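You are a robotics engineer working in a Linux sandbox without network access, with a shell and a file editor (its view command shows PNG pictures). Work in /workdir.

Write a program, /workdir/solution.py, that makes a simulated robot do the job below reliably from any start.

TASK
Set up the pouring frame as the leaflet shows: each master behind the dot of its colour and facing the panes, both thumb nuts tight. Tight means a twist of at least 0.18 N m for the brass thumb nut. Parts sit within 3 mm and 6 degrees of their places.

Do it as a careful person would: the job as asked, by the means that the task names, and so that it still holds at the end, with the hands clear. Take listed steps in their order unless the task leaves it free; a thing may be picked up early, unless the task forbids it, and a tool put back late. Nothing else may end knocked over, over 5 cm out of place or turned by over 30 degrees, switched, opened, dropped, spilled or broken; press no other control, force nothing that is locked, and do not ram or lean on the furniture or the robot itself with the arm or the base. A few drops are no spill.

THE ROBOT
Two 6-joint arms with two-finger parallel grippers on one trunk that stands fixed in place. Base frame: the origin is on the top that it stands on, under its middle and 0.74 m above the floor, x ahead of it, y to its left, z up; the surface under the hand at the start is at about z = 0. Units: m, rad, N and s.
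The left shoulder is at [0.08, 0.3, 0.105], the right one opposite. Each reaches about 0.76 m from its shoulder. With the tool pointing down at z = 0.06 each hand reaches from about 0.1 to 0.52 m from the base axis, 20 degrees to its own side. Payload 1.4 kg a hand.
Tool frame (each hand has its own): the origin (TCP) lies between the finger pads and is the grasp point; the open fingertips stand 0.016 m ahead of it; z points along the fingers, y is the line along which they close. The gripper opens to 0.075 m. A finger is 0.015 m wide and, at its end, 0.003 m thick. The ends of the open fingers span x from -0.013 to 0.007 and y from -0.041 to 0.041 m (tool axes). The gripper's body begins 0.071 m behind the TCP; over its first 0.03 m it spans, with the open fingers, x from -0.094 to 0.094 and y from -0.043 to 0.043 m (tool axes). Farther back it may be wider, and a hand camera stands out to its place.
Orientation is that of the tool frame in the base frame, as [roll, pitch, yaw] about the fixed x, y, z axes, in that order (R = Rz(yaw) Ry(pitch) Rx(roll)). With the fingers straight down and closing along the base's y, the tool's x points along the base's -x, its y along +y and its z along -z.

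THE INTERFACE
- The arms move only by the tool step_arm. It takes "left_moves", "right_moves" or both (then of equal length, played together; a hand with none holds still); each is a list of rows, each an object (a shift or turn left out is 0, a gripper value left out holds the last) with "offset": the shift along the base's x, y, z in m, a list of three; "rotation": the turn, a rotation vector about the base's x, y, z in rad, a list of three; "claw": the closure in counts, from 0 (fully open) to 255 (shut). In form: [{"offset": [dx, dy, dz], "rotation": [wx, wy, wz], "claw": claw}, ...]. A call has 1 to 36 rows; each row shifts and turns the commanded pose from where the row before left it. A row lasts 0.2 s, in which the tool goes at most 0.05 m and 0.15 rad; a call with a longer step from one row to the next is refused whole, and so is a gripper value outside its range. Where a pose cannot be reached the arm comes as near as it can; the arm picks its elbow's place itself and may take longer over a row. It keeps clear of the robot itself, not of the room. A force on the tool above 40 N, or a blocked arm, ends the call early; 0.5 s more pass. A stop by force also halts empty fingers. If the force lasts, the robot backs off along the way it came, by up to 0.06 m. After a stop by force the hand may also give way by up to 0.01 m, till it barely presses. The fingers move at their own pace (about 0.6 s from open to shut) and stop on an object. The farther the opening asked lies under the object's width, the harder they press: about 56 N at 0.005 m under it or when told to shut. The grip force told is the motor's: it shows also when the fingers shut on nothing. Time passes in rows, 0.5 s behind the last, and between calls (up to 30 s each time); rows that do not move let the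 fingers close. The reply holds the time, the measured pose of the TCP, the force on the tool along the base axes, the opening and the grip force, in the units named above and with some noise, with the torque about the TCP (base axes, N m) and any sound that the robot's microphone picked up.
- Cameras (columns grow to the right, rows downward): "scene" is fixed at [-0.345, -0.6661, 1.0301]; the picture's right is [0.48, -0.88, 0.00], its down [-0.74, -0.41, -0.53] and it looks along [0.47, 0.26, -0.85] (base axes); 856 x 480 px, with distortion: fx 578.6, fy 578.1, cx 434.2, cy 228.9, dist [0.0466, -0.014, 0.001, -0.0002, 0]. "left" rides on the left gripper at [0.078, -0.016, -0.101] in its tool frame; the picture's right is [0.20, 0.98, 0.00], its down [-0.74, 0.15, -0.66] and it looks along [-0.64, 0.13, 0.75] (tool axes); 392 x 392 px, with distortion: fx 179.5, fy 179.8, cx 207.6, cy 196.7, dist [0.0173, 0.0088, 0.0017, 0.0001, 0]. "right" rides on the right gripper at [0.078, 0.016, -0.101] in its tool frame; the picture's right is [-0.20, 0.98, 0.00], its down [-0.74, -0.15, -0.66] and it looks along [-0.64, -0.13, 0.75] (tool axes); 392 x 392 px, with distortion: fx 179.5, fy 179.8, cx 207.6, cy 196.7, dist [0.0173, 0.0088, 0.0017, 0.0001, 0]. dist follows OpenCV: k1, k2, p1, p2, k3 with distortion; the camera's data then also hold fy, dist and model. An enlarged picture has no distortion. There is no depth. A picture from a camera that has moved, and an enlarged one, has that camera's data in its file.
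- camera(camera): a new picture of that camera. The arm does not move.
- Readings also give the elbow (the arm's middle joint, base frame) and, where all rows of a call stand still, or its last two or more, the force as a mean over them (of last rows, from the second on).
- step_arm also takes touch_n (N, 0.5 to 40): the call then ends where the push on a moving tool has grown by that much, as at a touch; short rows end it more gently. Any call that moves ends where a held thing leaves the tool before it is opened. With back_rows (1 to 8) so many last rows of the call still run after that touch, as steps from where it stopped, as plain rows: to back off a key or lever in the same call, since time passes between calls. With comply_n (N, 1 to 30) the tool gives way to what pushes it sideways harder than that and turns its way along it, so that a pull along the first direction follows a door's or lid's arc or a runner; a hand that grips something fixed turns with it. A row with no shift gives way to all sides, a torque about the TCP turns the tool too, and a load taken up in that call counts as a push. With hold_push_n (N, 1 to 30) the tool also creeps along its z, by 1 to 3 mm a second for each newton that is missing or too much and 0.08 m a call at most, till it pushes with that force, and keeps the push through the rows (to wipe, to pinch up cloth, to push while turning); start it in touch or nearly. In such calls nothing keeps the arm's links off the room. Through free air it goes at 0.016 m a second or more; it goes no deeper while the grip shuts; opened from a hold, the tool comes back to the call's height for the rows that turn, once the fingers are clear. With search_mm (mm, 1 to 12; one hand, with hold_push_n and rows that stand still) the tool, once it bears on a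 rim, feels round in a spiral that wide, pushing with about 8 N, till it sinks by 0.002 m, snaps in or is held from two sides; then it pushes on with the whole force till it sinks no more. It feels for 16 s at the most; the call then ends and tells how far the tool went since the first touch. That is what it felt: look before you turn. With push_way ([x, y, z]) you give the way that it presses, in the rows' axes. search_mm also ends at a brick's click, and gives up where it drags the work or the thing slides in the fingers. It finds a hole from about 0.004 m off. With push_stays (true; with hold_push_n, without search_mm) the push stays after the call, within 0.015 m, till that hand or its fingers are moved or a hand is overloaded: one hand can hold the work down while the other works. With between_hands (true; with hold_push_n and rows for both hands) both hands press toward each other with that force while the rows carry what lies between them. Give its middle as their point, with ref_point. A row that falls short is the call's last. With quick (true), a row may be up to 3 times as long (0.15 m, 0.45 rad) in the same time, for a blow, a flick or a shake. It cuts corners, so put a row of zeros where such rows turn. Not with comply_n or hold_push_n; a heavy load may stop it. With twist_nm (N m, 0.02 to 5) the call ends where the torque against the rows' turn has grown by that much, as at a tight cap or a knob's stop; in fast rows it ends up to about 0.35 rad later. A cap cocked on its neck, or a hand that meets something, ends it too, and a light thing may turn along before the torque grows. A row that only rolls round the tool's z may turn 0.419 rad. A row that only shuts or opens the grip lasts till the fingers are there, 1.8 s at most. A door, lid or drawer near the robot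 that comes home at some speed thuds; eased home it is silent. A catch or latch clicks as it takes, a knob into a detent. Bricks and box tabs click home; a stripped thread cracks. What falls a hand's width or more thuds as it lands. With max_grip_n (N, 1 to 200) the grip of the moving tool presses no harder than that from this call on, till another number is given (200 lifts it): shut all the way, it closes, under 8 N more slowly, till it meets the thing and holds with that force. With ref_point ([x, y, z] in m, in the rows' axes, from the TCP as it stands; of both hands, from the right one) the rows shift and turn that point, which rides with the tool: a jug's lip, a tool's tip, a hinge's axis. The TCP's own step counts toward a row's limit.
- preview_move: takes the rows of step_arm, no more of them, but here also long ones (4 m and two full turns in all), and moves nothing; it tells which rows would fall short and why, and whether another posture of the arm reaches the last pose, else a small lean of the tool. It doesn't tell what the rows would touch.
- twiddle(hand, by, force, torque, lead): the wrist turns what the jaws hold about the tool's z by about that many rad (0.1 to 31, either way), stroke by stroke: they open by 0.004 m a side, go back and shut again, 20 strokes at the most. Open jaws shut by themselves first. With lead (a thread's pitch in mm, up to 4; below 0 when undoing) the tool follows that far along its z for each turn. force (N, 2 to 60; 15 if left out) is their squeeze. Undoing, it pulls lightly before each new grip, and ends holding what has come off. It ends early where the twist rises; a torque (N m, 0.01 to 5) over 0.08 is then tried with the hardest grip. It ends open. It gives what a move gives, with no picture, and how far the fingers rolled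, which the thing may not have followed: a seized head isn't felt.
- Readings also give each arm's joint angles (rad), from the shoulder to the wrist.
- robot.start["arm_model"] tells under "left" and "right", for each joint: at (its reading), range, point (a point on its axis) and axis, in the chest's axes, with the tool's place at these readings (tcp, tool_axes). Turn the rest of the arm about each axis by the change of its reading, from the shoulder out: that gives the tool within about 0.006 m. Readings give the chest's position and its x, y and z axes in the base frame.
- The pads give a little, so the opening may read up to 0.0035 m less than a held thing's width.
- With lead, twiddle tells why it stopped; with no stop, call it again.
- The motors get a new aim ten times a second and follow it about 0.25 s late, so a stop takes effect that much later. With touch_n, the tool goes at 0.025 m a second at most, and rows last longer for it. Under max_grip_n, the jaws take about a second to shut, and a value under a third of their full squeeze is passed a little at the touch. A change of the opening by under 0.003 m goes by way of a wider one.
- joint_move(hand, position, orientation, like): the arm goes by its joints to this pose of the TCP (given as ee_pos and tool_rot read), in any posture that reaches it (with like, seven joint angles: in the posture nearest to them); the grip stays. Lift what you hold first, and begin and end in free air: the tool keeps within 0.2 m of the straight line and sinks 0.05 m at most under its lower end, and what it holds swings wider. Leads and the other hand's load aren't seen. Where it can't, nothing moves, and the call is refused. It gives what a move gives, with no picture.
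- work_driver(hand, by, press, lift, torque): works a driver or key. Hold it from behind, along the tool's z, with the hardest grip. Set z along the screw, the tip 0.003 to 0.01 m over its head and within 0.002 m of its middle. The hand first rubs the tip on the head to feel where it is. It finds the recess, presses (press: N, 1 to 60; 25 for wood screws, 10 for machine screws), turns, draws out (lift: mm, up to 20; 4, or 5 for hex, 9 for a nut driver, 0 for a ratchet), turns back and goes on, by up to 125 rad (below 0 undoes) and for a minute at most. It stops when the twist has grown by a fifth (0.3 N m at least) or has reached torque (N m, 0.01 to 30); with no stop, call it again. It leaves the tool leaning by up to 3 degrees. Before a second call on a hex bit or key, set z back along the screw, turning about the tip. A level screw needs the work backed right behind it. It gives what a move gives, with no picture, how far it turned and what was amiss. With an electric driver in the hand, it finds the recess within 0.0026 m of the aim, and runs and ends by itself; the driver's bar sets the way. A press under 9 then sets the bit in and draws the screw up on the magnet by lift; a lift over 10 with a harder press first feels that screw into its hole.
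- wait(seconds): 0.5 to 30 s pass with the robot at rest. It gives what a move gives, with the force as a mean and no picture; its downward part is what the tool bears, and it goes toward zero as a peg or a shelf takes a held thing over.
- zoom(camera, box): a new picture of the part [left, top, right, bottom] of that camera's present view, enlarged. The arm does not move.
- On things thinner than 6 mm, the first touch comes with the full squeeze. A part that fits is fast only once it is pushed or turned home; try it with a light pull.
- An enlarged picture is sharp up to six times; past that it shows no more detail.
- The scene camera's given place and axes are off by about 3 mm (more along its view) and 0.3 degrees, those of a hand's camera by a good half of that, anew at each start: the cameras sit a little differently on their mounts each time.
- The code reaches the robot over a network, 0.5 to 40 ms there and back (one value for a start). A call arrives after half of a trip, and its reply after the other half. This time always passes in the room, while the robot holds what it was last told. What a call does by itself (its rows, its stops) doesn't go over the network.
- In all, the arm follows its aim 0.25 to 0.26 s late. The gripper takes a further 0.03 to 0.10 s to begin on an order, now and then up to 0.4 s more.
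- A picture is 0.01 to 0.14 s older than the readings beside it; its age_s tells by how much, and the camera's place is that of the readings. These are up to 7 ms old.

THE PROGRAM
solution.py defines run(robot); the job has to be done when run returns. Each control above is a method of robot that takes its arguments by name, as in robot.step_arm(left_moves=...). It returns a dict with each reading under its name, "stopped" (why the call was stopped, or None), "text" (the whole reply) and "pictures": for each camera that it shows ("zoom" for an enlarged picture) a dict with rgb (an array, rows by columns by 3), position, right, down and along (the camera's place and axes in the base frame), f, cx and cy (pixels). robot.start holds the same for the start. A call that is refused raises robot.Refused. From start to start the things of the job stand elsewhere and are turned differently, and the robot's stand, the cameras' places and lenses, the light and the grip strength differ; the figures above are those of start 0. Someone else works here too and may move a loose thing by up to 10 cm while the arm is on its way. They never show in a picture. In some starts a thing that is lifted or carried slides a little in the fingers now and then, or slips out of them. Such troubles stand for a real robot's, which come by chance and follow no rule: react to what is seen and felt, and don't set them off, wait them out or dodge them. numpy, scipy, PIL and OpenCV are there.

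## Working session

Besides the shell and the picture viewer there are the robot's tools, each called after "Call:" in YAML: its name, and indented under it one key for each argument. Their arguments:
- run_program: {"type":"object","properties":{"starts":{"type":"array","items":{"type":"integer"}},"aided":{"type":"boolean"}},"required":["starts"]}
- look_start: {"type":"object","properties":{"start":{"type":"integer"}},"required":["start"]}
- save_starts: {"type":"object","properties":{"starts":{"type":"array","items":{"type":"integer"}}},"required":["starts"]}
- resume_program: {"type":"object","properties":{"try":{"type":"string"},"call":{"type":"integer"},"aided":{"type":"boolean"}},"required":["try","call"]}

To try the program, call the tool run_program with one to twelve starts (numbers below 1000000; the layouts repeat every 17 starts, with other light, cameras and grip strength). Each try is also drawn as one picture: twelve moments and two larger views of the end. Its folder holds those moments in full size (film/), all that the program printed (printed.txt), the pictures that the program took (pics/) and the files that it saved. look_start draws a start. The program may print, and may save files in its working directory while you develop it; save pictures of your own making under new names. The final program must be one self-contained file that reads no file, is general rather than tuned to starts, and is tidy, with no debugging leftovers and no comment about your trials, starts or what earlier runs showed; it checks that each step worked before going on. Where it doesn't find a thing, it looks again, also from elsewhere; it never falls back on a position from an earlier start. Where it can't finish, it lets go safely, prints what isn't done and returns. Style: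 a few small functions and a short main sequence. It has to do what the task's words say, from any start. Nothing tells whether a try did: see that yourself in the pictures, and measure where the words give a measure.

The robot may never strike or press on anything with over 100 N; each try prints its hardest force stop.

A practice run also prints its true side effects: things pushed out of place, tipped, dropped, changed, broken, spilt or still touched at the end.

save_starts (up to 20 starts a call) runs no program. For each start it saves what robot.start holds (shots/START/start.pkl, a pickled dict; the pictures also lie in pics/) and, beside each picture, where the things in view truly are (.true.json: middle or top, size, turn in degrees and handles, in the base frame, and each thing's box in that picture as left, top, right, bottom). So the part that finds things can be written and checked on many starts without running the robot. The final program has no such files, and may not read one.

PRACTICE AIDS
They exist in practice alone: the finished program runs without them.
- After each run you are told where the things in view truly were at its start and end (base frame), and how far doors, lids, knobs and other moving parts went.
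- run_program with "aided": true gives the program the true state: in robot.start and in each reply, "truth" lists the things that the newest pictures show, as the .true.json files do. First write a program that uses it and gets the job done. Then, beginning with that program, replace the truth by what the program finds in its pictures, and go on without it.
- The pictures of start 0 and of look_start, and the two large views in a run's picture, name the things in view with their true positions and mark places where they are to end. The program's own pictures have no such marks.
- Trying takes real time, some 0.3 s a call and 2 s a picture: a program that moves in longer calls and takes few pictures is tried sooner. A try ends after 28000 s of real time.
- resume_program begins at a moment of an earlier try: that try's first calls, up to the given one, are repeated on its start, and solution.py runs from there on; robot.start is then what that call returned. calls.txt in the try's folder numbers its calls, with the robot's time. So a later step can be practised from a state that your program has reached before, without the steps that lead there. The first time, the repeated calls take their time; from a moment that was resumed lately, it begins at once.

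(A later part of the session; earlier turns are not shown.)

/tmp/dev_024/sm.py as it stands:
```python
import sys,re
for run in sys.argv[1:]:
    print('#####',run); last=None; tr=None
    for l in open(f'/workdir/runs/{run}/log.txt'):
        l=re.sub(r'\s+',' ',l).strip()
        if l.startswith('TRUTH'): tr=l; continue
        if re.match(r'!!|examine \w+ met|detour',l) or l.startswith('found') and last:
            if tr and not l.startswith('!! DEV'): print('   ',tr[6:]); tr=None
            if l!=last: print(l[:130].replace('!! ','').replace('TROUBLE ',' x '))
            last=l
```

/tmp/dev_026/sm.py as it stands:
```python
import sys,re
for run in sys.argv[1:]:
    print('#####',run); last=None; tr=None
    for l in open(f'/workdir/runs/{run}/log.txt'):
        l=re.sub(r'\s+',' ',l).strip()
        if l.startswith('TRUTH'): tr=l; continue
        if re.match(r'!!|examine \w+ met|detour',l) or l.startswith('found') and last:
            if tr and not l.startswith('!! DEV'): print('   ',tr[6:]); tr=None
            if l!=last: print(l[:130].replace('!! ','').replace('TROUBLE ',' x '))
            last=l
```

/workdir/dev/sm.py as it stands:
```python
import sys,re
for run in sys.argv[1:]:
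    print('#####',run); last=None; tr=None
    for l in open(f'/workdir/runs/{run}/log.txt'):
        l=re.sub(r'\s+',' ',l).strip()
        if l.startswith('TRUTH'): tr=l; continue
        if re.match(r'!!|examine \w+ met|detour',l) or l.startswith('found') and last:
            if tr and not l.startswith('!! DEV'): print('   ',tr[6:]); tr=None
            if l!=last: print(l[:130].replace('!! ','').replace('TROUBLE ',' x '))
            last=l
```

Call:
run_program:
  starts: [4,6,10,13,14,2,0,12,8,11,9,16]
  aided: true

```text
start 4: the program ran to its end; ended at 1673 s after 1414 calls; force stops 0; side effects: none; picture: runs/027_start4/film.png
truly, at the start (base frame, m): pouring frame middle [0.346, 0.177, 0.056], turned -95.0 degrees; brass sprue former middle [0.519, -0.187, 0.011], turned 146.0 degrees; silver signet master middle [0.315, -0.101, 0.026], turned -85.0 degrees; brass sprue former middle [0.13, -0.09, 0.011], turned -171.0 degrees; gold band master middle [0.308, -0.014, 0.025], turned -85.0 degrees; brass sprue former middle [0.24, 0.11, 0.011], turned -81.0 degrees; copper stone master middle [0.319, -0.145, 0.029], turned -85.0 degrees; brass sprue former middle [0.165, 0.092, 0.011], turned -11.0 degrees; teal heart master middle [0.312, -0.057, 0.025], turned -85.0 degrees; aluminium divider middle [0.341, 0.39, 0.044], turned -11.0 degrees; aluminium divider middle [0.395, 0.38, 0.044], turned -11.0 degrees; aluminium divider middle [0.449, 0.369, 0.044], turned -11.0 degrees; clear pane middle [0.388, -0.1, 0.04], turned -94.0 degrees; clear pane middle [0.43, -0.104, 0.04], turned -94.0 degrees; blue top plate middle [0.468, 0.189, 0.005], turned -89.0 degrees; brass thumb nut middle [0.131, -0.157, 0.008], turned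 -117.0 degrees
truly, at the end (base frame, m): pouring frame middle [0.346, 0.177, 0.056], turned -95.0 degrees; brass sprue former middle [0.344, 0.152, 0.02], turned 77.0 degrees; silver signet master middle [0.353, 0.253, 0.043], turned 85.0 degrees; brass sprue former middle [0.354, 0.252, 0.02], turned 65.0 degrees; gold band master middle [0.349, 0.203, 0.042], turned 84.0 degrees; brass sprue former middle [0.339, 0.103, 0.02], turned 141.0 degrees; copper stone master middle [0.344, 0.152, 0.046], turned -95.0 degrees; brass sprue former middle [0.349, 0.202, 0.02], turned 29.0 degrees; teal heart master middle [0.339, 0.103, 0.042], turned -95.0 degrees; aluminium divider middle [0.341, 0.39, 0.044], turned -11.0 degrees; aluminium divider middle [0.395, 0.38, 0.044], turned -11.0 degrees; aluminium divider middle [0.449, 0.369, 0.044], turned -11.0 degrees; clear pane middle [0.388, -0.1, 0.04], turned -94.0 degrees; clear pane middle [0.43, -0.104, 0.04], turned -94.0 degrees; blue top plate middle [0.468, 0.189, 0.005], turned -89.0 degrees; brass thumb nut middle [0.131, -0.157, 0.008], turned -117.0 degrees
The pouring frame is set up.

start 6: the program ran to its end; ended at 1683 s after 1556 calls; force stops 0; side effects: none; picture: runs/027_start6/film.png
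truly, at the start (base frame, m): pouring frame middle [0.312, 0.089, 0.056], turned -87.0 degrees; brass sprue former middle [0.14, -0.232, 0.011], turned -148.0 degrees; silver signet master middle [0.333, -0.224, 0.026], turned -88.0 degrees; brass sprue former middle [0.395, 0.052, 0.011], turned 115.0 degrees; gold band master middle [0.329, -0.136, 0.025], turned -88.0 degrees; brass sprue former middle [0.207, -0.063, 0.011], turned -109.0 degrees; copper stone master middle [0.335, -0.268, 0.029], turned -88.0 degrees; brass sprue former middle [0.12, -0.137, 0.011], turned -31.0 degrees; teal heart master middle [0.331, -0.18, 0.025], turned -88.0 degrees; aluminium divider middle [0.279, 0.283, 0.044], turned 5.0 degrees; aluminium divider middle [0.334, 0.288, 0.044], turned 5.0 degrees; aluminium divider middle [0.388, 0.293, 0.044], turned 5.0 degrees; clear pane middle [0.428, -0.221, 0.04], turned -85.0 degrees; clear pane middle [0.469, -0.218, 0.04], turned -85.0 degrees; blue top plate middle [0.447, 0.07, 0.005], turned -90.0 degrees; brass thumb nut middle [0.269, -0.33, 0.008], turned -117.0 degrees
truly, at the end (base frame, m): pouring frame middle [0.312, 0.089, 0.056], turned -87.0 degrees; brass sprue former middle [0.313, 0.064, 0.02], turned 37.0 degrees; silver signet master middle [0.3, 0.153, 0.025], turned 9.0 degrees; brass sprue former middle [0.311, 0.114, 0.02], turned 92.0 degrees; gold band master middle [0.312, 0.113, 0.042], turned -87.0 degrees; brass sprue former middle [0.317, 0.014, 0.02], turned 102.0 degrees; copper stone master middle [0.313, 0.063, 0.046], turned -87.0 degrees; brass sprue former middle [0.308, 0.164, 0.02], turned -132.0 degrees; teal heart master middle [0.317, 0.012, 0.042], turned -87.0 degrees;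 aluminium divider middle [0.279, 0.283, 0.044], turned 5.0 degrees; aluminium divider middle [0.334, 0.288, 0.044], turned 5.0 degrees; aluminium divider middle [0.388, 0.293, 0.044], turned 5.0 degrees; clear pane middle [0.428, -0.221, 0.04], turned -85.0 degrees; clear pane middle [0.469, -0.218, 0.04], turned -85.0 degrees; blue top plate middle [0.447, 0.07, 0.005], turned -90.0 degrees; brass thumb nut middle [0.269, -0.33, 0.008], turned -117.0 degrees
The pouring frame is set up.

start 10: the program ran to its end; ended at 1683 s after 1625 calls; force stops 0; side effects: none; picture: runs/027_start10/film.png
truly, at the start (base frame, m): pouring frame middle [0.36, 0.189, 0.056], turned -90.0 degrees; brass sprue former middle [0.463, 0.089, 0.011], turned 168.0 degrees; silver signet master middle [0.191, -0.078, 0.026], turned -71.0 degrees; brass sprue former middle [0.508, -0.16, 0.011], turned -169.0 degrees; gold band master middle [0.163, 0.005, 0.025], turned -71.0 degrees; brass sprue former middle [0.24, -0.23, 0.011], turned -56.0 degrees; copper stone master middle [0.206, -0.12, 0.029], turned -71.0 degrees; brass sprue former middle [0.552, -0.251, 0.011], turned -162.0 degrees; teal heart master middle [0.177, -0.037, 0.025], turned -71.0 degrees; aluminium divider middle [0.203, 0.408, 0.044], turned -15.0 degrees; aluminium divider middle [0.256, 0.394, 0.044], turned -15.0 degrees; aluminium divider middle [0.309, 0.379, 0.044], turned -15.0 degrees; clear pane middle [0.382, -0.088, 0.04], turned -86.0 degrees; clear pane middle [0.424, -0.085, 0.04], turned -86.0 degrees; blue top plate middle [0.477, 0.271, 0.005], turned 82.0 degrees; brass thumb nut middle [0.138, -0.225, 0.008], turned -57.0 degrees
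truly, at the end (base frame, m): pouring frame middle [0.36, 0.189, 0.056], turned -90.0 degrees; brass sprue former middle [0.36, 0.264, 0.02], turned -10.0 degrees; silver signet master middle [0.36, 0.265, 0.043], turned -90.0 degrees; brass sprue former middle [0.36, 0.164, 0.02], turned 146.0 degrees; gold band master middle [0.361, 0.214, 0.042], turned -90.0 degrees; brass sprue former middle [0.36, 0.114, 0.02], turned -29.0 degrees; copper stone master middle [0.36, 0.163, 0.046], turned -90.0 degrees; brass sprue former middle [0.36, 0.214, 0.02], turned -115.0 degrees; teal heart master middle [0.362, 0.113, 0.042], turned -89.0 degrees; aluminium divider middle [0.203, 0.408, 0.044], turned -15.0 degrees; aluminium divider middle [0.256, 0.394, 0.044], turned -15.0 degrees; aluminium divider middle [0.309, 0.379, 0.044], turned -15.0 degrees; clear pane middle [0.382, -0.088, 0.04], turned -86.0 degrees; clear pane middle [0.424, -0.085, 0.04], turned -86.0 degrees; blue top plate middle [0.477, 0.271, 0.005], turned 82.0 degrees; brass thumb nut middle [0.138, -0.225, 0.008], turned -57.0 degrees
The pouring frame is set up.

start 13: the program ran to its end; ended at 1664 s after 1632 calls; force stops 0; side effects: none; picture: runs/027_start13/film.png
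truly, at the start (base frame, m): pouring frame middle [0.302, -0.229, 0.056], turned -100.0 degrees; brass sprue former middle [0.183, -0.348, 0.011], turned -62.0 degrees; brass sprue former middle [0.265, -0.67, 0.011], turned -136.0 degrees; gold band master middle [0.23, -0.443, 0.025], turned -100.0 degrees; brass sprue former middle [0.192, -0.151, 0.011], turned -21.0 degrees; copper stone master middle [0.207, -0.573, 0.029], turned -100.0 degrees; brass sprue former middle [0.23, -0.723, 0.011], turned -153.0 degrees; aluminium divider middle [0.272, -0.051, 0.044], turned 2.0 degrees; aluminium divider middle [0.327, -0.049, 0.044], turned 2.0 degrees; aluminium divider middle [0.382, -0.046, 0.044], turned 2.0 degrees; clear pane middle [0.409, -0.54, 0.04], turned -93.0 degrees; clear pane middle [0.451, -0.542, 0.04], turned -93.0 degrees; blue top plate middle [0.45, -0.232, 0.005], turned -87.0 degrees; brass thumb nut middle [0.184, -0.652, 0.008], turned -60.0 degrees; rubber sprue base middle [0.422, 0.165, 0.01], turned -90.0 degrees; wax runner middle [0.279, 0.205, 0.009], turned -90.0 degrees
truly, at the end (base frame, m): pouring frame middle [0.302, -0.229, 0.056], turned -99.0 degrees; brass sprue former middle [0.315, -0.155, 0.02], turned 136.0 degrees; silver signet master middle [0.314, -0.153, 0.043], turned 81.0 degrees; brass sprue former middle [0.298, -0.253, 0.02], turned -180.0 degrees; gold band master middle [0.307, -0.204, 0.042], turned 81.0 degrees; brass sprue former middle [0.307, -0.204, 0.02], turned -20.0 degrees; copper stone master middle [0.298, -0.253, 0.046], turned -100.0 degrees; brass sprue former middle [0.29, -0.303, 0.02], turned -98.0 degrees; teal heart master middle [0.29, -0.303, 0.042], turned 81.0 degrees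; aluminium divider middle [0.272, -0.051, 0.044], turned 2.0 degrees; aluminium divider middle [0.327, -0.049, 0.044], turned 2.0 degrees; aluminium divider middle [0.382, -0.046, 0.044], turned 2.0 degrees; clear pane middle [0.409, -0.54, 0.04], turned -93.0 degrees; clear pane middle [0.451, -0.542, 0.04], turned -93.0 degrees; blue top plate middle [0.45, -0.232, 0.005], turned -87.0 degrees; brass thumb nut middle [0.184, -0.652, 0.008], turned -60.0 degrees
The pouring frame is set up.

start 14: the program ran to its end; ended at 1670 s after 1524 calls; force stops 0; side effects: none; picture: runs/027_start14/film.png
truly, at the start (base frame, m): pouring frame middle [0.33, 0.171, 0.056], turned -92.0 degrees; brass sprue former middle [0.507, -0.139, 0.011], turned -141.0 degrees; silver signet master middle [0.3, -0.096, 0.026], turned -93.0 degrees; brass sprue former middle [0.061, -0.164, 0.011], turned -115.0 degrees; gold band master middle [0.305, -0.009, 0.025], turned -93.0 degrees; brass sprue former middle [0.497, 0.013, 0.011], turned -115.0 degrees; copper stone master middle [0.298, -0.14, 0.029], turned -93.0 degrees; brass sprue former middle [0.448, -0.297, 0.011], turned 174.0 degrees; teal heart master middle [0.303, -0.052, 0.025], turned -93.0 degrees; aluminium divider middle [0.197, 0.398, 0.044], turned -21.0 degrees; aluminium divider middle [0.249, 0.378, 0.044], turned -21.0 degrees; aluminium divider middle [0.3, 0.359, 0.044], turned -21.0 degrees; clear pane middle [0.385, -0.091, 0.04], turned -95.0 degrees; clear pane middle [0.427, -0.095, 0.04], turned -95.0 degrees; blue top plate middle [0.473, 0.205, 0.005], turned -91.0 degrees; knurled gland nut middle [0.338, -0.469, 0.042], turned -90.0 degrees
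truly, at the end (base frame, m): pouring frame middle [0.33, 0.171, 0.056], turned -92.0 degrees; brass sprue former middle [0.332, 0.246, 0.02], turned -126.0 degrees; silver signet master middle [0.333, 0.247, 0.043], turned -93.0 degrees; brass sprue former middle [0.328, 0.146, 0.02], turned 5.0 degrees; gold band master middle [0.331, 0.195, 0.042], turned -93.0 degrees; brass sprue former middle [0.327, 0.096, 0.02], turned -136.0 degrees; copper stone master middle [0.327, 0.146, 0.046], turned -92.0 degrees; brass sprue former middle [0.33, 0.196, 0.02], turned -145.0 degrees; teal heart master middle [0.326, 0.095, 0.042], turned -93.0 degrees; aluminium divider middle [0.197, 0.398, 0.044], turned -21.0 degrees; aluminium divider middle [0.249, 0.378, 0.044], turned -21.0 degrees; aluminium divider middle [0.3, 0.359, 0.044], turned -21.0 degrees; blue top plate middle [0.473, 0.205, 0.005], turned -91.0 degrees; brass thumb nut middle [0.241, -0.265, 0.008], turned 68.0 degrees; brass thumb nut middle [0.279, -0.206, 0.008], turned -106.0 degrees; brass strainer middle [0.19, -0.445, 0.024], turned -90.0 degrees
The pouring frame is set up.

start 2: the program ran to its end; ended at 1685 s after 1633 calls; force stops 0; side effects: none; picture: runs/027_start2/film.png
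truly, at the start (base frame, m): pouring frame middle [0.339, 0.187, 0.056], turned -90.0 degrees; brass sprue former middle [0.109, 0.024, 0.011], turned -154.0 degrees; brass sprue former middle [0.259, 0.034, 0.011], turned 39.0 degrees; gold band master middle [0.316, -0.029, 0.025], turned -90.0 degrees; brass sprue former middle [0.314, 0.03, 0.011], turned 122.0 degrees; brass sprue former middle [0.078, -0.093, 0.011], turned -65.0 degrees; teal heart master middle [0.316, -0.073, 0.025], turned -90.0 degrees; aluminium divider middle [0.3, 0.391, 0.044], turned 4.0 degrees; aluminium divider middle [0.355, 0.395, 0.044], turned 4.0 degrees; aluminium divider middle [0.41, 0.399, 0.044], turned 4.0 degrees; clear pane middle [0.404, -0.101, 0.04], turned -72.0 degrees; clear pane middle [0.444, -0.088, 0.04], turned -72.0 degrees; blue top plate middle [0.46, 0.182, 0.005], turned -90.0 degrees; brass thumb nut middle [0.386, -0.25, 0.008], turned -51.0 degrees; brass thumb nut middle [0.2, -0.166, 0.008], turned -74.0 degrees; divider board middle [0.355, 0.395, 0.008], turned -86.0 degrees
truly, at the end (base frame, m): pouring frame middle [0.339, 0.187, 0.056], turned -90.0 degrees; brass sprue former middle [0.339, 0.262, 0.02], turned 178.0 degrees; silver signet master middle [0.339, 0.262, 0.043], turned 90.0 degrees; brass sprue former middle [0.339, 0.212, 0.02], turned 101.0 degrees; gold band master middle [0.339, 0.212, 0.042], turned -90.0 degrees; copper stone master middle [0.339, 0.163, 0.046], turned -90.0 degrees; brass sprue former middle [0.339, 0.162, 0.02], turned 127.0 degrees; teal heart master middle [0.34, 0.112, 0.042], turned -90.0 degrees; aluminium divider middle [0.3, 0.391, 0.044], turned 4.0 degrees; aluminium divider middle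 [0.355, 0.395, 0.044], turned 4.0 degrees; aluminium divider middle [0.41, 0.399, 0.044], turned 4.0 degrees; clear pane middle [0.404, -0.101, 0.04], turned -72.0 degrees; clear pane middle [0.444, -0.088, 0.04], turned -72.0 degrees; blue top plate middle [0.46, 0.182, 0.005], turned -90.0 degrees; brass thumb nut middle [0.386, -0.25, 0.008], turned -51.0 degrees; valve plunger middle [0.238, -0.445, 0.035], turned -90.0 degrees
The pouring frame is set up.

start 0: the program ran to its end; ended at 1843 s after 1225 calls; force stops 1, the hardest at 41 N; side effects: none; picture: runs/027_start0/film.png
truly, at the start (base frame, m): pouring frame middle [0.26, -0.265, 0.056], turned -87.0 degrees; brass sprue former middle [0.051, -0.441, 0.011], turned -60.0 degrees; silver signet master middle [0.263, -0.589, 0.026], turned -86.0 degrees; brass sprue former middle [0.106, -0.666, 0.011], turned 41.0 degrees; gold band master middle [0.257, -0.501, 0.025], turned -86.0 degrees; brass sprue former middle [0.422, -0.74, 0.011], turned -14.0 degrees; copper stone master middle [0.267, -0.633, 0.029], turned -86.0 degrees; brass sprue former middle [0.048, -0.511, 0.011], turned -15.0 degrees; teal heart master middle [0.26, -0.545, 0.025], turned -86.0 degrees; aluminium divider middle [0.273, -0.068, 0.044], turned 6.0 degrees; aluminium divider middle [0.328, -0.062, 0.044], turned 6.0 degrees; aluminium divider middle [0.382, -0.056, 0.044], turned 6.0 degrees; clear pane middle [0.355, -0.584, 0.04], turned -90.0 degrees; clear pane middle [0.397, -0.585, 0.04], turned -90.0 degrees; blue top plate middle [0.378, -0.325, 0.005], turned -98.0 degrees; brass thumb nut middle [0.216, -0.706, 0.008], turned -89.0 degrees
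truly, at the end (base frame, m): pouring frame middle [0.26, -0.265, 0.056], turned -87.0 degrees; silver signet master middle [0.263, -0.589, 0.026], turned -86.0 degrees; brass sprue former middle [0.106, -0.666, 0.011], turned 41.0 degrees; gold band master middle [0.257, -0.501, 0.025], turned -86.0 degrees; brass sprue former middle [0.422, -0.74, 0.011], turned -14.0 degrees; copper stone master middle [0.267, -0.633, 0.029], turned -86.0 degrees; teal heart master middle [0.26, -0.545, 0.025], turned -86.0 degrees; aluminium divider middle [0.257, -0.116, 0.003], turned -157.0 degrees; aluminium divider middle [0.26, -0.265, 0.046], turned -87.0 degrees; clear pane middle [0.355, -0.584, 0.04], turned -90.0 degrees; clear pane middle [0.397, -0.585, 0.04], turned -90.0 degrees; blue top plate middle [0.36, -0.246, 0.016], turned -31.0 degrees; brass thumb nut middle [0.216, -0.706, 0.008], turned -89.0 degrees; brass thumb nut middle [0.265, -0.721, 0.008], turned -31.0 degrees; green signet pattern middle [0.212, 0.445, 0.026], turned 0.0 degrees; master board middle [0.238, -0.569, 0.007], turned -86.0 degrees
The pouring frame is set up.

start 12: the program ran to its end; ended at 1843 s after 1166 calls; force stops 0; side effects: none; picture: runs/027_start12/film.png
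truly, at the start (base frame, m): pouring frame middle [0.36, 0.134, 0.056], turned -89.0 degrees; brass sprue former middle [0.499, 0.138, 0.011], turned 51.0 degrees; silver signet master middle [0.316, -0.167, 0.026], turned -90.0 degrees; brass sprue former middle [0.262, 0.109, 0.011], turned 18.0 degrees; gold band master middle [0.316, -0.079, 0.025], turned -90.0 degrees; brass sprue former middle [0.284, 0.006, 0.011], turned 105.0 degrees; copper stone master middle [0.316, -0.211, 0.029], turned -90.0 degrees; brass sprue former middle [0.203, -0.073, 0.011], turned 42.0 degrees; teal heart master middle [0.316, -0.123, 0.025], turned -90.0 degrees; aluminium divider middle [0.165, 0.235, 0.044], turned -32.0 degrees; aluminium divider middle [0.212, 0.206, 0.044], turned -32.0 degrees; aluminium divider middle [0.258, 0.177, 0.044], turned -32.0 degrees; clear pane middle [0.402, -0.191, 0.04], turned -101.0 degrees; clear pane middle [0.443, -0.199, 0.04], turned -101.0 degrees; blue top plate middle [0.447, 0.12, 0.005], turned -90.0 degrees; brass thumb nut middle [0.139, -0.192, 0.008], turned -87.0 degrees
truly, at the end (base frame, m): pouring frame middle [0.36, 0.134, 0.056], turned -89.0 degrees; brass sprue former middle [0.499, 0.138, 0.011], turned 51.0 degrees; silver signet master middle [0.316, -0.167, 0.026], turned -90.0 degrees; brass sprue former middle [0.22, 0.086, 0.008], turned 178.0 degrees; gold band master middle [0.316, -0.079, 0.025], turned -90.0 degrees; brass sprue former middle [0.284, 0.006, 0.011], turned 105.0 degrees; copper stone master middle [0.316, -0.211, 0.029], turned -90.0 degrees; brass sprue former middle [0.203, -0.073, 0.011], turned 42.0 degrees; teal heart master middle [0.316, -0.123, 0.025], turned -90.0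 degrees; aluminium divider middle [0.231, 0.117, 0.003], turned -73.0 degrees; aluminium divider middle [0.353, 0.085, 0.05], turned -90.0 degrees; clear pane middle [0.402, -0.191, 0.04], turned -101.0 degrees; clear pane middle [0.443, -0.199, 0.04], turned -101.0 degrees; blue top plate middle [0.447, 0.12, 0.005], turned -90.0 degrees; brass thumb nut middle [0.139, -0.192, 0.008], turned -87.0 degrees; brass thumb nut middle [0.303, -0.319, 0.008], turned -93.0 degrees
The pouring frame is set up.

start 8: the program ran to its end; ended at 1816 s after 1006 calls; force stops 0; side effects: none; picture: runs/027_start8/film.png
truly, at the start (base frame, m): pouring frame middle [0.322, 0.177, 0.056], turned -92.0 degrees; brass sprue former middle [0.122, -0.054, 0.011], turned -81.0 degrees; silver signet master middle [0.331, -0.119, 0.026], turned -90.0 degrees; brass sprue former middle [0.398, 0.066, 0.011], turned 82.0 degrees; gold band master middle [0.331, -0.031, 0.025], turned -90.0 degrees; brass sprue former middle [0.242, 0.134, 0.011], turned 8.0 degrees; copper stone master middle [0.331, -0.163, 0.029], turned -90.0 degrees; brass sprue former middle [0.244, 0.038, 0.011], turned 54.0 degrees; teal heart master middle [0.331, -0.075, 0.025], turned -90.0 degrees; aluminium divider middle [0.26, 0.393, 0.044], turned 8.0 degrees; aluminium divider middle [0.314, 0.401, 0.044], turned 8.0 degrees; aluminium divider middle [0.369, 0.408, 0.044], turned 8.0 degrees; clear pane middle [0.398, -0.135, 0.04], turned -94.0 degrees; clear pane middle [0.44, -0.138, 0.04], turned -94.0 degrees; blue top plate middle [0.447, 0.17, 0.005], turned -90.0 degrees; brass thumb nut middle [0.282, -0.282, 0.008], turned -106.0 degrees
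truly, at the end (base frame, m): pouring frame middle [0.322, 0.177, 0.056], turned -92.0 degrees; brass sprue former middle [0.321, 0.152, 0.02], turned -146.0 degrees; brass sprue former middle [0.325, 0.251, 0.02], turned 34.0 degrees; brass sprue former middle [0.323, 0.202, 0.02], turned -157.0 degrees; aluminium divider middle [0.26, 0.393, 0.044], turned 8.0 degrees; aluminium divider middle [0.314, 0.401, 0.044], turned 8.0 degrees; aluminium divider middle [0.369, 0.408, 0.044], turned 8.0 degrees; blue top plate middle [0.322, 0.177, 0.091], turned -92.0 degrees; brass thumb nut middle [0.218, -0.196, 0.013], turned 23.0 degrees; wax runner middle [0.279, 0.504, 0.009], turned -70.0 degrees; wax runner middle [0.279, 0.605, 0.009], turned -90.0 degrees; divider board middle [0.314, 0.401, 0.008], turned -82.0 degrees
The pouring frame is set up.

start 11: the program ran to its end; ended at 1328 s after 876 calls; force stops 0; side effects: none; picture: runs/027_start11/film.png
truly, at the start (base frame, m): pouring frame middle [0.346, 0.172, 0.056], turned -85.0 degrees; brass sprue former middle [0.492, -0.081, 0.011], turned -37.0 degrees; silver signet master middle [0.31, -0.09, 0.026], turned -86.0 degrees; brass sprue former middle [0.254, 0.218, 0.011], turned 93.0 degrees; gold band master middle [0.303, -0.002, 0.025], turned -86.0 degrees; brass sprue former middle [0.264, 0.137, 0.011], turned -39.0 degrees; copper stone master middle [0.314, -0.134, 0.029], turned -86.0 degrees; brass sprue former middle [0.189, -0.026, 0.011], turned -39.0 degrees; teal heart master middle [0.307, -0.046, 0.025], turned -86.0 degrees; aluminium divider middle [0.287, 0.388, 0.044], turned 7.0 degrees; aluminium divider middle [0.342, 0.395, 0.044],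 turned 7.0 degrees; clear pane middle [0.397, -0.107, 0.04], turned -92.0 degrees; clear pane middle [0.439, -0.109, 0.04], turned -92.0 degrees; blue top plate middle [0.455, 0.197, 0.005], turned -93.0 degrees; brass thumb nut middle [0.268, -0.215, 0.008], turned 146.0 degrees; brass thumb nut middle [0.331, -0.257, 0.008], turned 57.0 degrees
truly, at the end (base frame, m): pouring frame middle [0.346, 0.172, 0.056], turned -85.0 degrees; brass sprue former middle [0.348, 0.147, 0.02], turned -106.0 degrees; silver signet master middle [0.339, 0.246, 0.043], turned -84.0 degrees; brass sprue former middle [0.353, 0.097, 0.02], turned -67.0 degrees; gold band master middle [0.344, 0.196, 0.042], turned -84.0 degrees; brass sprue former middle [0.339, 0.246, 0.02], turned 12.0 degrees; copper stone master middle [0.348, 0.146, 0.046], turned -85.0 degrees; brass sprue former middle [0.344, 0.197, 0.02], turned 57.0 degrees; teal heart master middle [0.114, -0.242, 0.003], turned 175.0 degrees; aluminium divider middle [0.232, 0.382, 0.044], turned 7.0 degrees; aluminium divider middle [0.287, 0.388, 0.044], turned 7.0 degrees; aluminium divider middle [0.342, 0.395, 0.044], turned 7.0 degrees; clear pane middle [0.397, -0.107, 0.04], turned -92.0 degrees; clear pane middle [0.439, -0.109, 0.04], turned -92.0 degrees; blue top plate middle [0.455, 0.197, 0.005], turned -93.0 degrees; brass thumb nut middle [0.268, -0.215, 0.008], turned 146.0 degrees
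The pouring frame is set up.

start 9: the program ran to its end; ended at 1953 s after 1348 calls; force stops 0; side effects: none; picture: runs/027_start9/film.png
truly, at the start (base frame, m): pouring frame middle [0.354, -0.017, 0.056], turned -87.0 degrees; brass sprue former middle [0.271, -0.129, 0.011], turned -107.0 degrees; silver signet master middle [0.247, -0.337, 0.026], turned -77.0 degrees; brass sprue former middle [0.454, -0.124, 0.011], turned 8.0 degrees; gold band master middle [0.228, -0.251, 0.025], turned -77.0 degrees; brass sprue former middle [0.383, -0.523, 0.011], turned -169.0 degrees; copper stone master middle [0.256, -0.38, 0.029], turned -77.0 degrees; brass sprue former middle [0.211, -0.07, 0.011], turned -159.0 degrees; teal heart master middle [0.237, -0.294, 0.025], turned -77.0 degrees; aluminium divider middle [0.149, 0.131, 0.044], turned -32.0 degrees; aluminium divider middle [0.195, 0.102, 0.044], turned -32.0 degrees; aluminium divider middle [0.242, 0.073, 0.044], turned -32.0 degrees; clear pane middle [0.391, -0.322, 0.04], turned -80.0 degrees; clear pane middle [0.432, -0.315, 0.04], turned -80.0 degrees; blue top plate middle [0.47, 0.038, 0.005], turned -95.0 degrees; brass thumb nut middle [0.196, -0.462, 0.008], turned -117.0 degrees
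truly, at the end (base frame, m): pouring frame middle [0.354, -0.017, 0.056], turned -87.0 degrees; brass sprue former middle [0.35, 0.058, 0.02], turned 61.0 degrees; silver signet master middle [0.195, -0.037, 0.004], turned -121.0 degrees; brass sprue former middle [0.355, -0.042, 0.02], turned -64.0 degrees; gold band master middle [0.353, 0.008, 0.042], turned -87.0 degrees; brass sprue former middle [0.358, -0.092, 0.02], turned 78.0 degrees; copper stone master middle [0.355, -0.042, 0.046], turned 93.0 degrees; brass sprue former middle [0.353, 0.008, 0.02], turned -140.0 degrees; teal heart master middle [0.359, -0.092, 0.042], turned -87.0 degrees; clear pane middle [0.391, -0.322, 0.04], turned -80.0 degrees; clear pane middle [0.432, -0.315, 0.04], turned -80.0 degrees; blue top plate middle [0.47, 0.038, 0.005], turned -95.0 degrees; brass thumb nut middle [0.196, -0.462, 0.008], turned -117.0 degrees; brass thumb nut middle [0.412, -0.467, 0.008], turned -92.0 degrees; brass strainer middle [0.19, -0.645, 0.024], turned -90.0 degrees; valve spring middle [0.19, -0.693, 0.026], turned -90.0 degrees
The pouring frame is set up.

start 16: the program ran to its end; ended at 1821 s after 1108 calls; force stops 0; side effects: none; picture: runs/027_start16/film.png
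truly, at the start (base frame, m): pouring frame middle [0.307, 0.158, 0.056], turned -97.0 degrees; brass sprue former middle [0.347, -0.208, 0.011], turned -111.0 degrees; silver signet master middle [0.187, -0.017, 0.026], turned -96.0 degrees; brass sprue former middle [0.218, 0.275, 0.011], turned 160.0 degrees; gold band master middle [0.196, 0.07, 0.025], turned -96.0 degrees; brass sprue former middle [0.294, -0.141, 0.011], turned -108.0 degrees; copper stone master middle [0.182, -0.061, 0.029], turned -96.0 degrees; teal heart master middle [0.192, 0.026, 0.025], turned -96.0 degrees; aluminium divider middle [0.204, 0.409, 0.044], turned -9.0 degrees; aluminium divider middle [0.258, 0.4, 0.044], turned -9.0 degrees; aluminium divider middle [0.313, 0.391, 0.044], turned -9.0 degrees; clear pane middle [0.433, -0.108, 0.04], turned -79.0 degrees; clear pane middle [0.475, -0.099, 0.04], turned -79.0 degrees; blue top plate middle [0.417, 0.154, 0.005], turned -94.0 degrees; brass thumb nut middle [0.344, -0.125, 0.008], turned -58.0 degrees; brass thumb nut middle [0.211, -0.179, 0.008], turned 171.0 degrees
truly, at the end (base frame, m): pouring frame middle [0.307, 0.158, 0.056], turned -97.0 degrees; brass sprue former middle [0.311, 0.183, 0.02], turned -131.0 degrees; silver signet master middle [0.263, 0.107, 0.028], turned 93.0 degrees; brass sprue former middle [0.298, 0.083, 0.02], turned -39.0 degrees; gold band master middle [0.311, 0.181, 0.042], turned 83.0 degrees; brass sprue former middle [0.317, 0.232, 0.02], turned 112.0 degrees; copper stone master middle [0.182, -0.064, 0.029], turned -96.0 degrees; brass sprue former middle [0.304, 0.133, 0.02], turned 19.0 degrees; teal heart master middle [0.192, 0.024, 0.025], turned -96.0 degrees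; aluminium divider middle [0.204, 0.409, 0.044], turned -9.0 degrees; aluminium divider middle [0.258, 0.4, 0.044], turned -9.0 degrees; aluminium divider middle [0.313, 0.391, 0.044], turned -9.0 degrees; clear pane middle [0.433, -0.108, 0.04], turned -79.0 degrees; clear pane middle [0.475, -0.099, 0.04], turned -79.0 degrees; blue top plate middle [0.417, 0.154, 0.005], turned -94.0 degrees; brass thumb nut middle [0.344, -0.125, 0.008], turned -58.0 degrees
The pouring frame is set up.
```

```bash
cd /workdir; ls runs | tail -15; python3 dev/sm.py $(cd runs; ls -d 027_*) | cut -c1-220 | head -150
```

```text
026_start81
026_start82
026_start84
027_start0
027_start10
027_start11
027_start12
027_start13
027_start14
027_start16
027_start2
027_start4
027_start6
027_start8
027_start9
##### 027_start0
DEV DROP divider [270. -93. 184.] t 294.1
 x the divider slipped out of the fingers in set_jaws t 295.9
    aluminium divider [0.257, -0.116, 0.003] 90 -157.0
examine divider met 1 divider true-believed [0.07 0.32 0.62] tilt 90 span 6/5.5 at [ 5. 149. 2.] mytilt 90
found divider 1.00 (array([ 262., -118., 3.]), 90)
 x no hand can bring the divider to its place in detour t 384.4
GAVE UP divider no hand can bring the divider to its place
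DEV DROP divider [ 344. -156. 94.] t 406.4
 x the divider slipped out of the fingers in set_jaws t 408.6
    aluminium divider [0.341, -0.155, 0.003] 90 81.0
examine divider met 1 divider true-believed [-1.38 -0.9 0.44] tilt 90 span 6/5.5 at [ 88. 107. 3.] mytilt 90
found divider 1.00 (array([ 346., -158., 3.]), 90)
found junk 0.90 (array([ 262., -118., 3.]), 90)
detour cost 25 tilt 0 at [332. -64. 4.]
    aluminium divider [0.323, -0.062, 0.043] 173 -174.0
 x the fingers missed the divider in pick t 876.4
    aluminium divider [0.328, -0.061, 0.044] 180 -174.0
found junk 0.90 (array([ 262., -118., 3.]), 90)
DEV DROP divider [396. -70. 96.] t 914.0
 x the divider slipped out of the fingers in set_jaws t 916.2
    aluminium divider [0.343, -0.045, 0.019] 90 81.0
examine divider met 0
examine divider met 1 divider true-believed [ 2.17 -1.68 1.43] tilt 90 span 6/5.5 at [ 92. 217. 18.] mytilt 90
found divider 1.00 (array([347., -48., 18.]), 90)
found junk 0.90 (array([ 262., -118., 3.]), 90)
detour cost 32 tilt 0 at [276. -69. 5.]
    aluminium divider [0.27, -0.066, 0.044] 173 -174.0
 x the fingers missed the divider in pick t 1192.7
examine divider met 0
found divider 0.77 (array([270., -70., 55.]), 0)
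found junk 0.90 (array([ 262., -118., 3.]), 90)
    aluminium divider [0.261, -0.266, 0.046] 180 -87.0
 x the divider is not where it was seen in pick t 1433.7
examine divider met 0
found divider 0.00 None
found junk 0.90 (array([ 262., -118., 3.]), 90)
 x a divider is not found in fit_next t 1766.8
GAVE UP divider a divider is not found
DEV DROP plate [ 330. -284. 189.] t 1792.2
 x the plate slipped out of the fingers in set_jaws t 1794.6
    aluminium divider [0.26, -0.265, 0.046] 180 -87.0
examine plate met 1 plate true-believed [-1.16 0.15 0.84] tilt 5 span 31/28.9 at [102. 14. 15.] mytilt 5
found junk 0.90 None
found junk 0.90 (array([ 262., -118., 3.]), 90)
found plate 1.00 (array([ 363., -250., 14.]), 5)
##### 027_start10
##### 027_start11
DEV DROP silver [390. 93. 149.] t 501.2
 x the silver slipped out of the fingers in set_jaws t 503.0
    silver signet master [0.396, 0.111, 0.019] 82 40.0
examine silver met 0
examine silver met 1 silver true-believed [ 0.91 -1.69 -0.31] tilt 82 span 17/10.0 at [ 44. -63. 19.] mytilt 87
found silver 1.00 (array([385., 123., 20.]), 87)
DEV DROP gold [340. 78. 159.] t 901.3
 x the gold slipped out of the fingers in set_jaws t 903.1
    gold band master [0.32, 0.086, 0.02] 90 -85.0
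examine gold met 1 gold true-believed [ 1.15 -0.51 0.11] tilt 90 span 9/8.8 at [-35. -83. 20.] mytilt 90
found gold 1.00 (array([323., 90., 20.]), 90)
detour cost 47 tilt 90 at [147. 8. 4.]
DEV DROP teal [344. -21. 186.] t 1207.2
    gold band master [0.164, 0.022, 0.004] 89 -33.0
 x the teal slipped out of the fingers in set_jaws t 1209.1
    teal heart master [0.114, -0.242, 0.003] 90 175.0
examine teal met 1 teal true-believed [ 5.49 -4.66 -0.15] tilt 90 span 6/6.2 at [-273. -388. 3.] mytilt 91
found teal 1.00 (array([ 112., -230., 3.]), 91)
 x no hand can bring the teal to its place in detour t 1309.0
GAVE UP teal no hand can bring the teal to its place
##### 027_start12
DEV DROP divider [335. 111. 56.] t 268.4
 x the divider slipped out of the fingers in set_jaws t 270.3
found divider 0.94 (array([338., 112., 56.]), 0)
 x the divider slipped out of the fingers in settle t 340.0
examine divider met 0
found divider 0.00 None
DEV DROP divider [307. 132. 98.] t 1121.3
 x the divider slipped out of the fingers in set_jaws t 1123.2
    aluminium divider [0.231, 0.117, 0.003] 90 -73.0
examine divider met 1 divider true-believed [ 0.11 3.25 -0.07] tilt 90 span 6/5.5 at [-129. -18. 3.] mytilt 90
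examine divider met 0
found divider 1.00 (array([232., 117., 3.]), 90)
found divider 0.00 None
##### 027_start13
##### 027_start14
##### 027_start16
DEV DROP silver [268. 43. 157.] t 515.7
 x the silver slipped out of the fingers in set_jaws t 517.6
    silver signet master [0.263, 0.107, 0.028] 93 93.0
examine silver met 0
found silver 0.00 None
 x a silver is not found in fit_next t 1264.8
GAVE UP silver a silver is not found
DEV DROP gold [234. 95. 112.] t 1322.6
 x the gold slipped out of the fingers in set_jaws t 1324.5
    gold band master [0.149, 0.113, 0.004] 90 -83.0
examine gold met 1 gold true-believed [0.75 1.57 0.33] tilt 90 span 9/8.8 at [-152. -65. 4.] mytilt 90
found gold 1.00 (array([149., 114., 4.]), 90)
found junk 0.90 None
detour cost 47 tilt 90 at [ 255. -128. 4.]
 x the fingers missed the gold in pick t 1469.5
examine gold met 1 gold true-believed [ 0.43 -0.64 -0.91] tilt 90 span 9/8.8 at [-152. -63. 5.] mytilt 90
found gold 1.00 (array([149., 115., 4.]), 90)
found junk 0.90 None
detour cost 47 tilt 90 at [ 255. -128. 4.]
 x the fingers missed the gold in pick t 1549.1
examine gold met 1 gold true-believed [ 0.72 -0.13 -0.91] tilt 90 span 9/8.8 at [-152. -64. 5.] mytilt 90
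found gold 1.00 (array([149., 114., 4.]), 90)
found junk 0.90 None
detour cost 52 tilt 90 at [ 272. -110. 4.]
    gold band master [0.276, -0.136, 0.004] 90 -161.0
detour cost 23 tilt 0 at [185. -17. 5.]
##### 027_start2
##### 027_start4
 x the gold slipped out of the fingers in move t 542.9
    gold band master [0.28, 0.035, 0.004] 90 -4.0
examine gold met 1 gold true-believed [-2.19 0.47 0.29] tilt 90 span 9/8.8 at [ -51. -148. 4.] mytilt 90
found gold 1.00 (array([288., 30., 4.]), 90)
detour cost 38 tilt 90 at [135. 25. 4.]
##### 027_start6
    silver signet master [0.3, 0.153, 0.025] 106 9.0
 x the silver is not where it was put in confirm t 1526.5
LEAN TEST the silver is not where it was put
##### 027_start8
DEV DROP former [333. 73. 183.] t 330.6
 x the former slipped out of the fingers in set_jaws t 332.5
    brass sprue former [0.417, 0.083, 0.008] 102 -180.0
examine former met 1 former true-believed [ 0.2 -0.48 0.57] tilt 90 span 22/15.9 at [ 39. -144. 7.] mytilt 90
found former 1.00 (array([342., 31., 8.]), 90)
detour cost 31 tilt 90 at [218. -48. 8.]
DEV DROP former [331. 59. 200.] t 577.6
    brass sprue former [0.22, -0.043, 0.008] 90 46.0
 x the former slipped out of the fingers in set_jaws t 579.9
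    brass sprue former [0.34, 0.112, 0.024] 90 171.0
examine former met 1 former true-believed [0.03 1.22 1.08] tilt 90 span 20/15.9 at [ 20. -66. 23.] mytilt 90
found former 1.00 (array([327., 110., 24.]), 90)
detour cost 31 tilt 90 at [218. -48. 8.]
    brass sprue former [0.223, -0.04, 0.008] 90 46.0
 x the former is not where it was seen in pick t 836.4
examine former met 1 former true-believed [-0.76 -2.34 -0.24] tilt 102 span 25/16.9 at [ 99. -88. 8.] mytilt 98
found former 1.00 (array([403., 83., 9.]), 98)
detour cost 44 tilt 90 at [208. -77. 8.]
 x the former is not where it was seen in pick t 885.2
examine former met 1 former true-believed [ 2.4 0.22 -0.31] tilt 102 span 25/16.9 at [ 96. -91. 8.] mytilt 98
found former 1.00 (array([403., 83., 9.]), 98)
detour cost 47 tilt 90 at [182. 22. 8.]
 x the former is not where it was seen in pick t 942.5
examine former met 1 former true-believed [ 2.14 -0. -0.85] tilt 102 span 25/17.4 at [ 96. -91. 9.] mytilt 102
found former 1.00 (array([403., 83., 9.]), 102)
detour cost 50 tilt 90 at [182. 22. 8.]
 x the former is not where it was seen in pick t 1017.3
```

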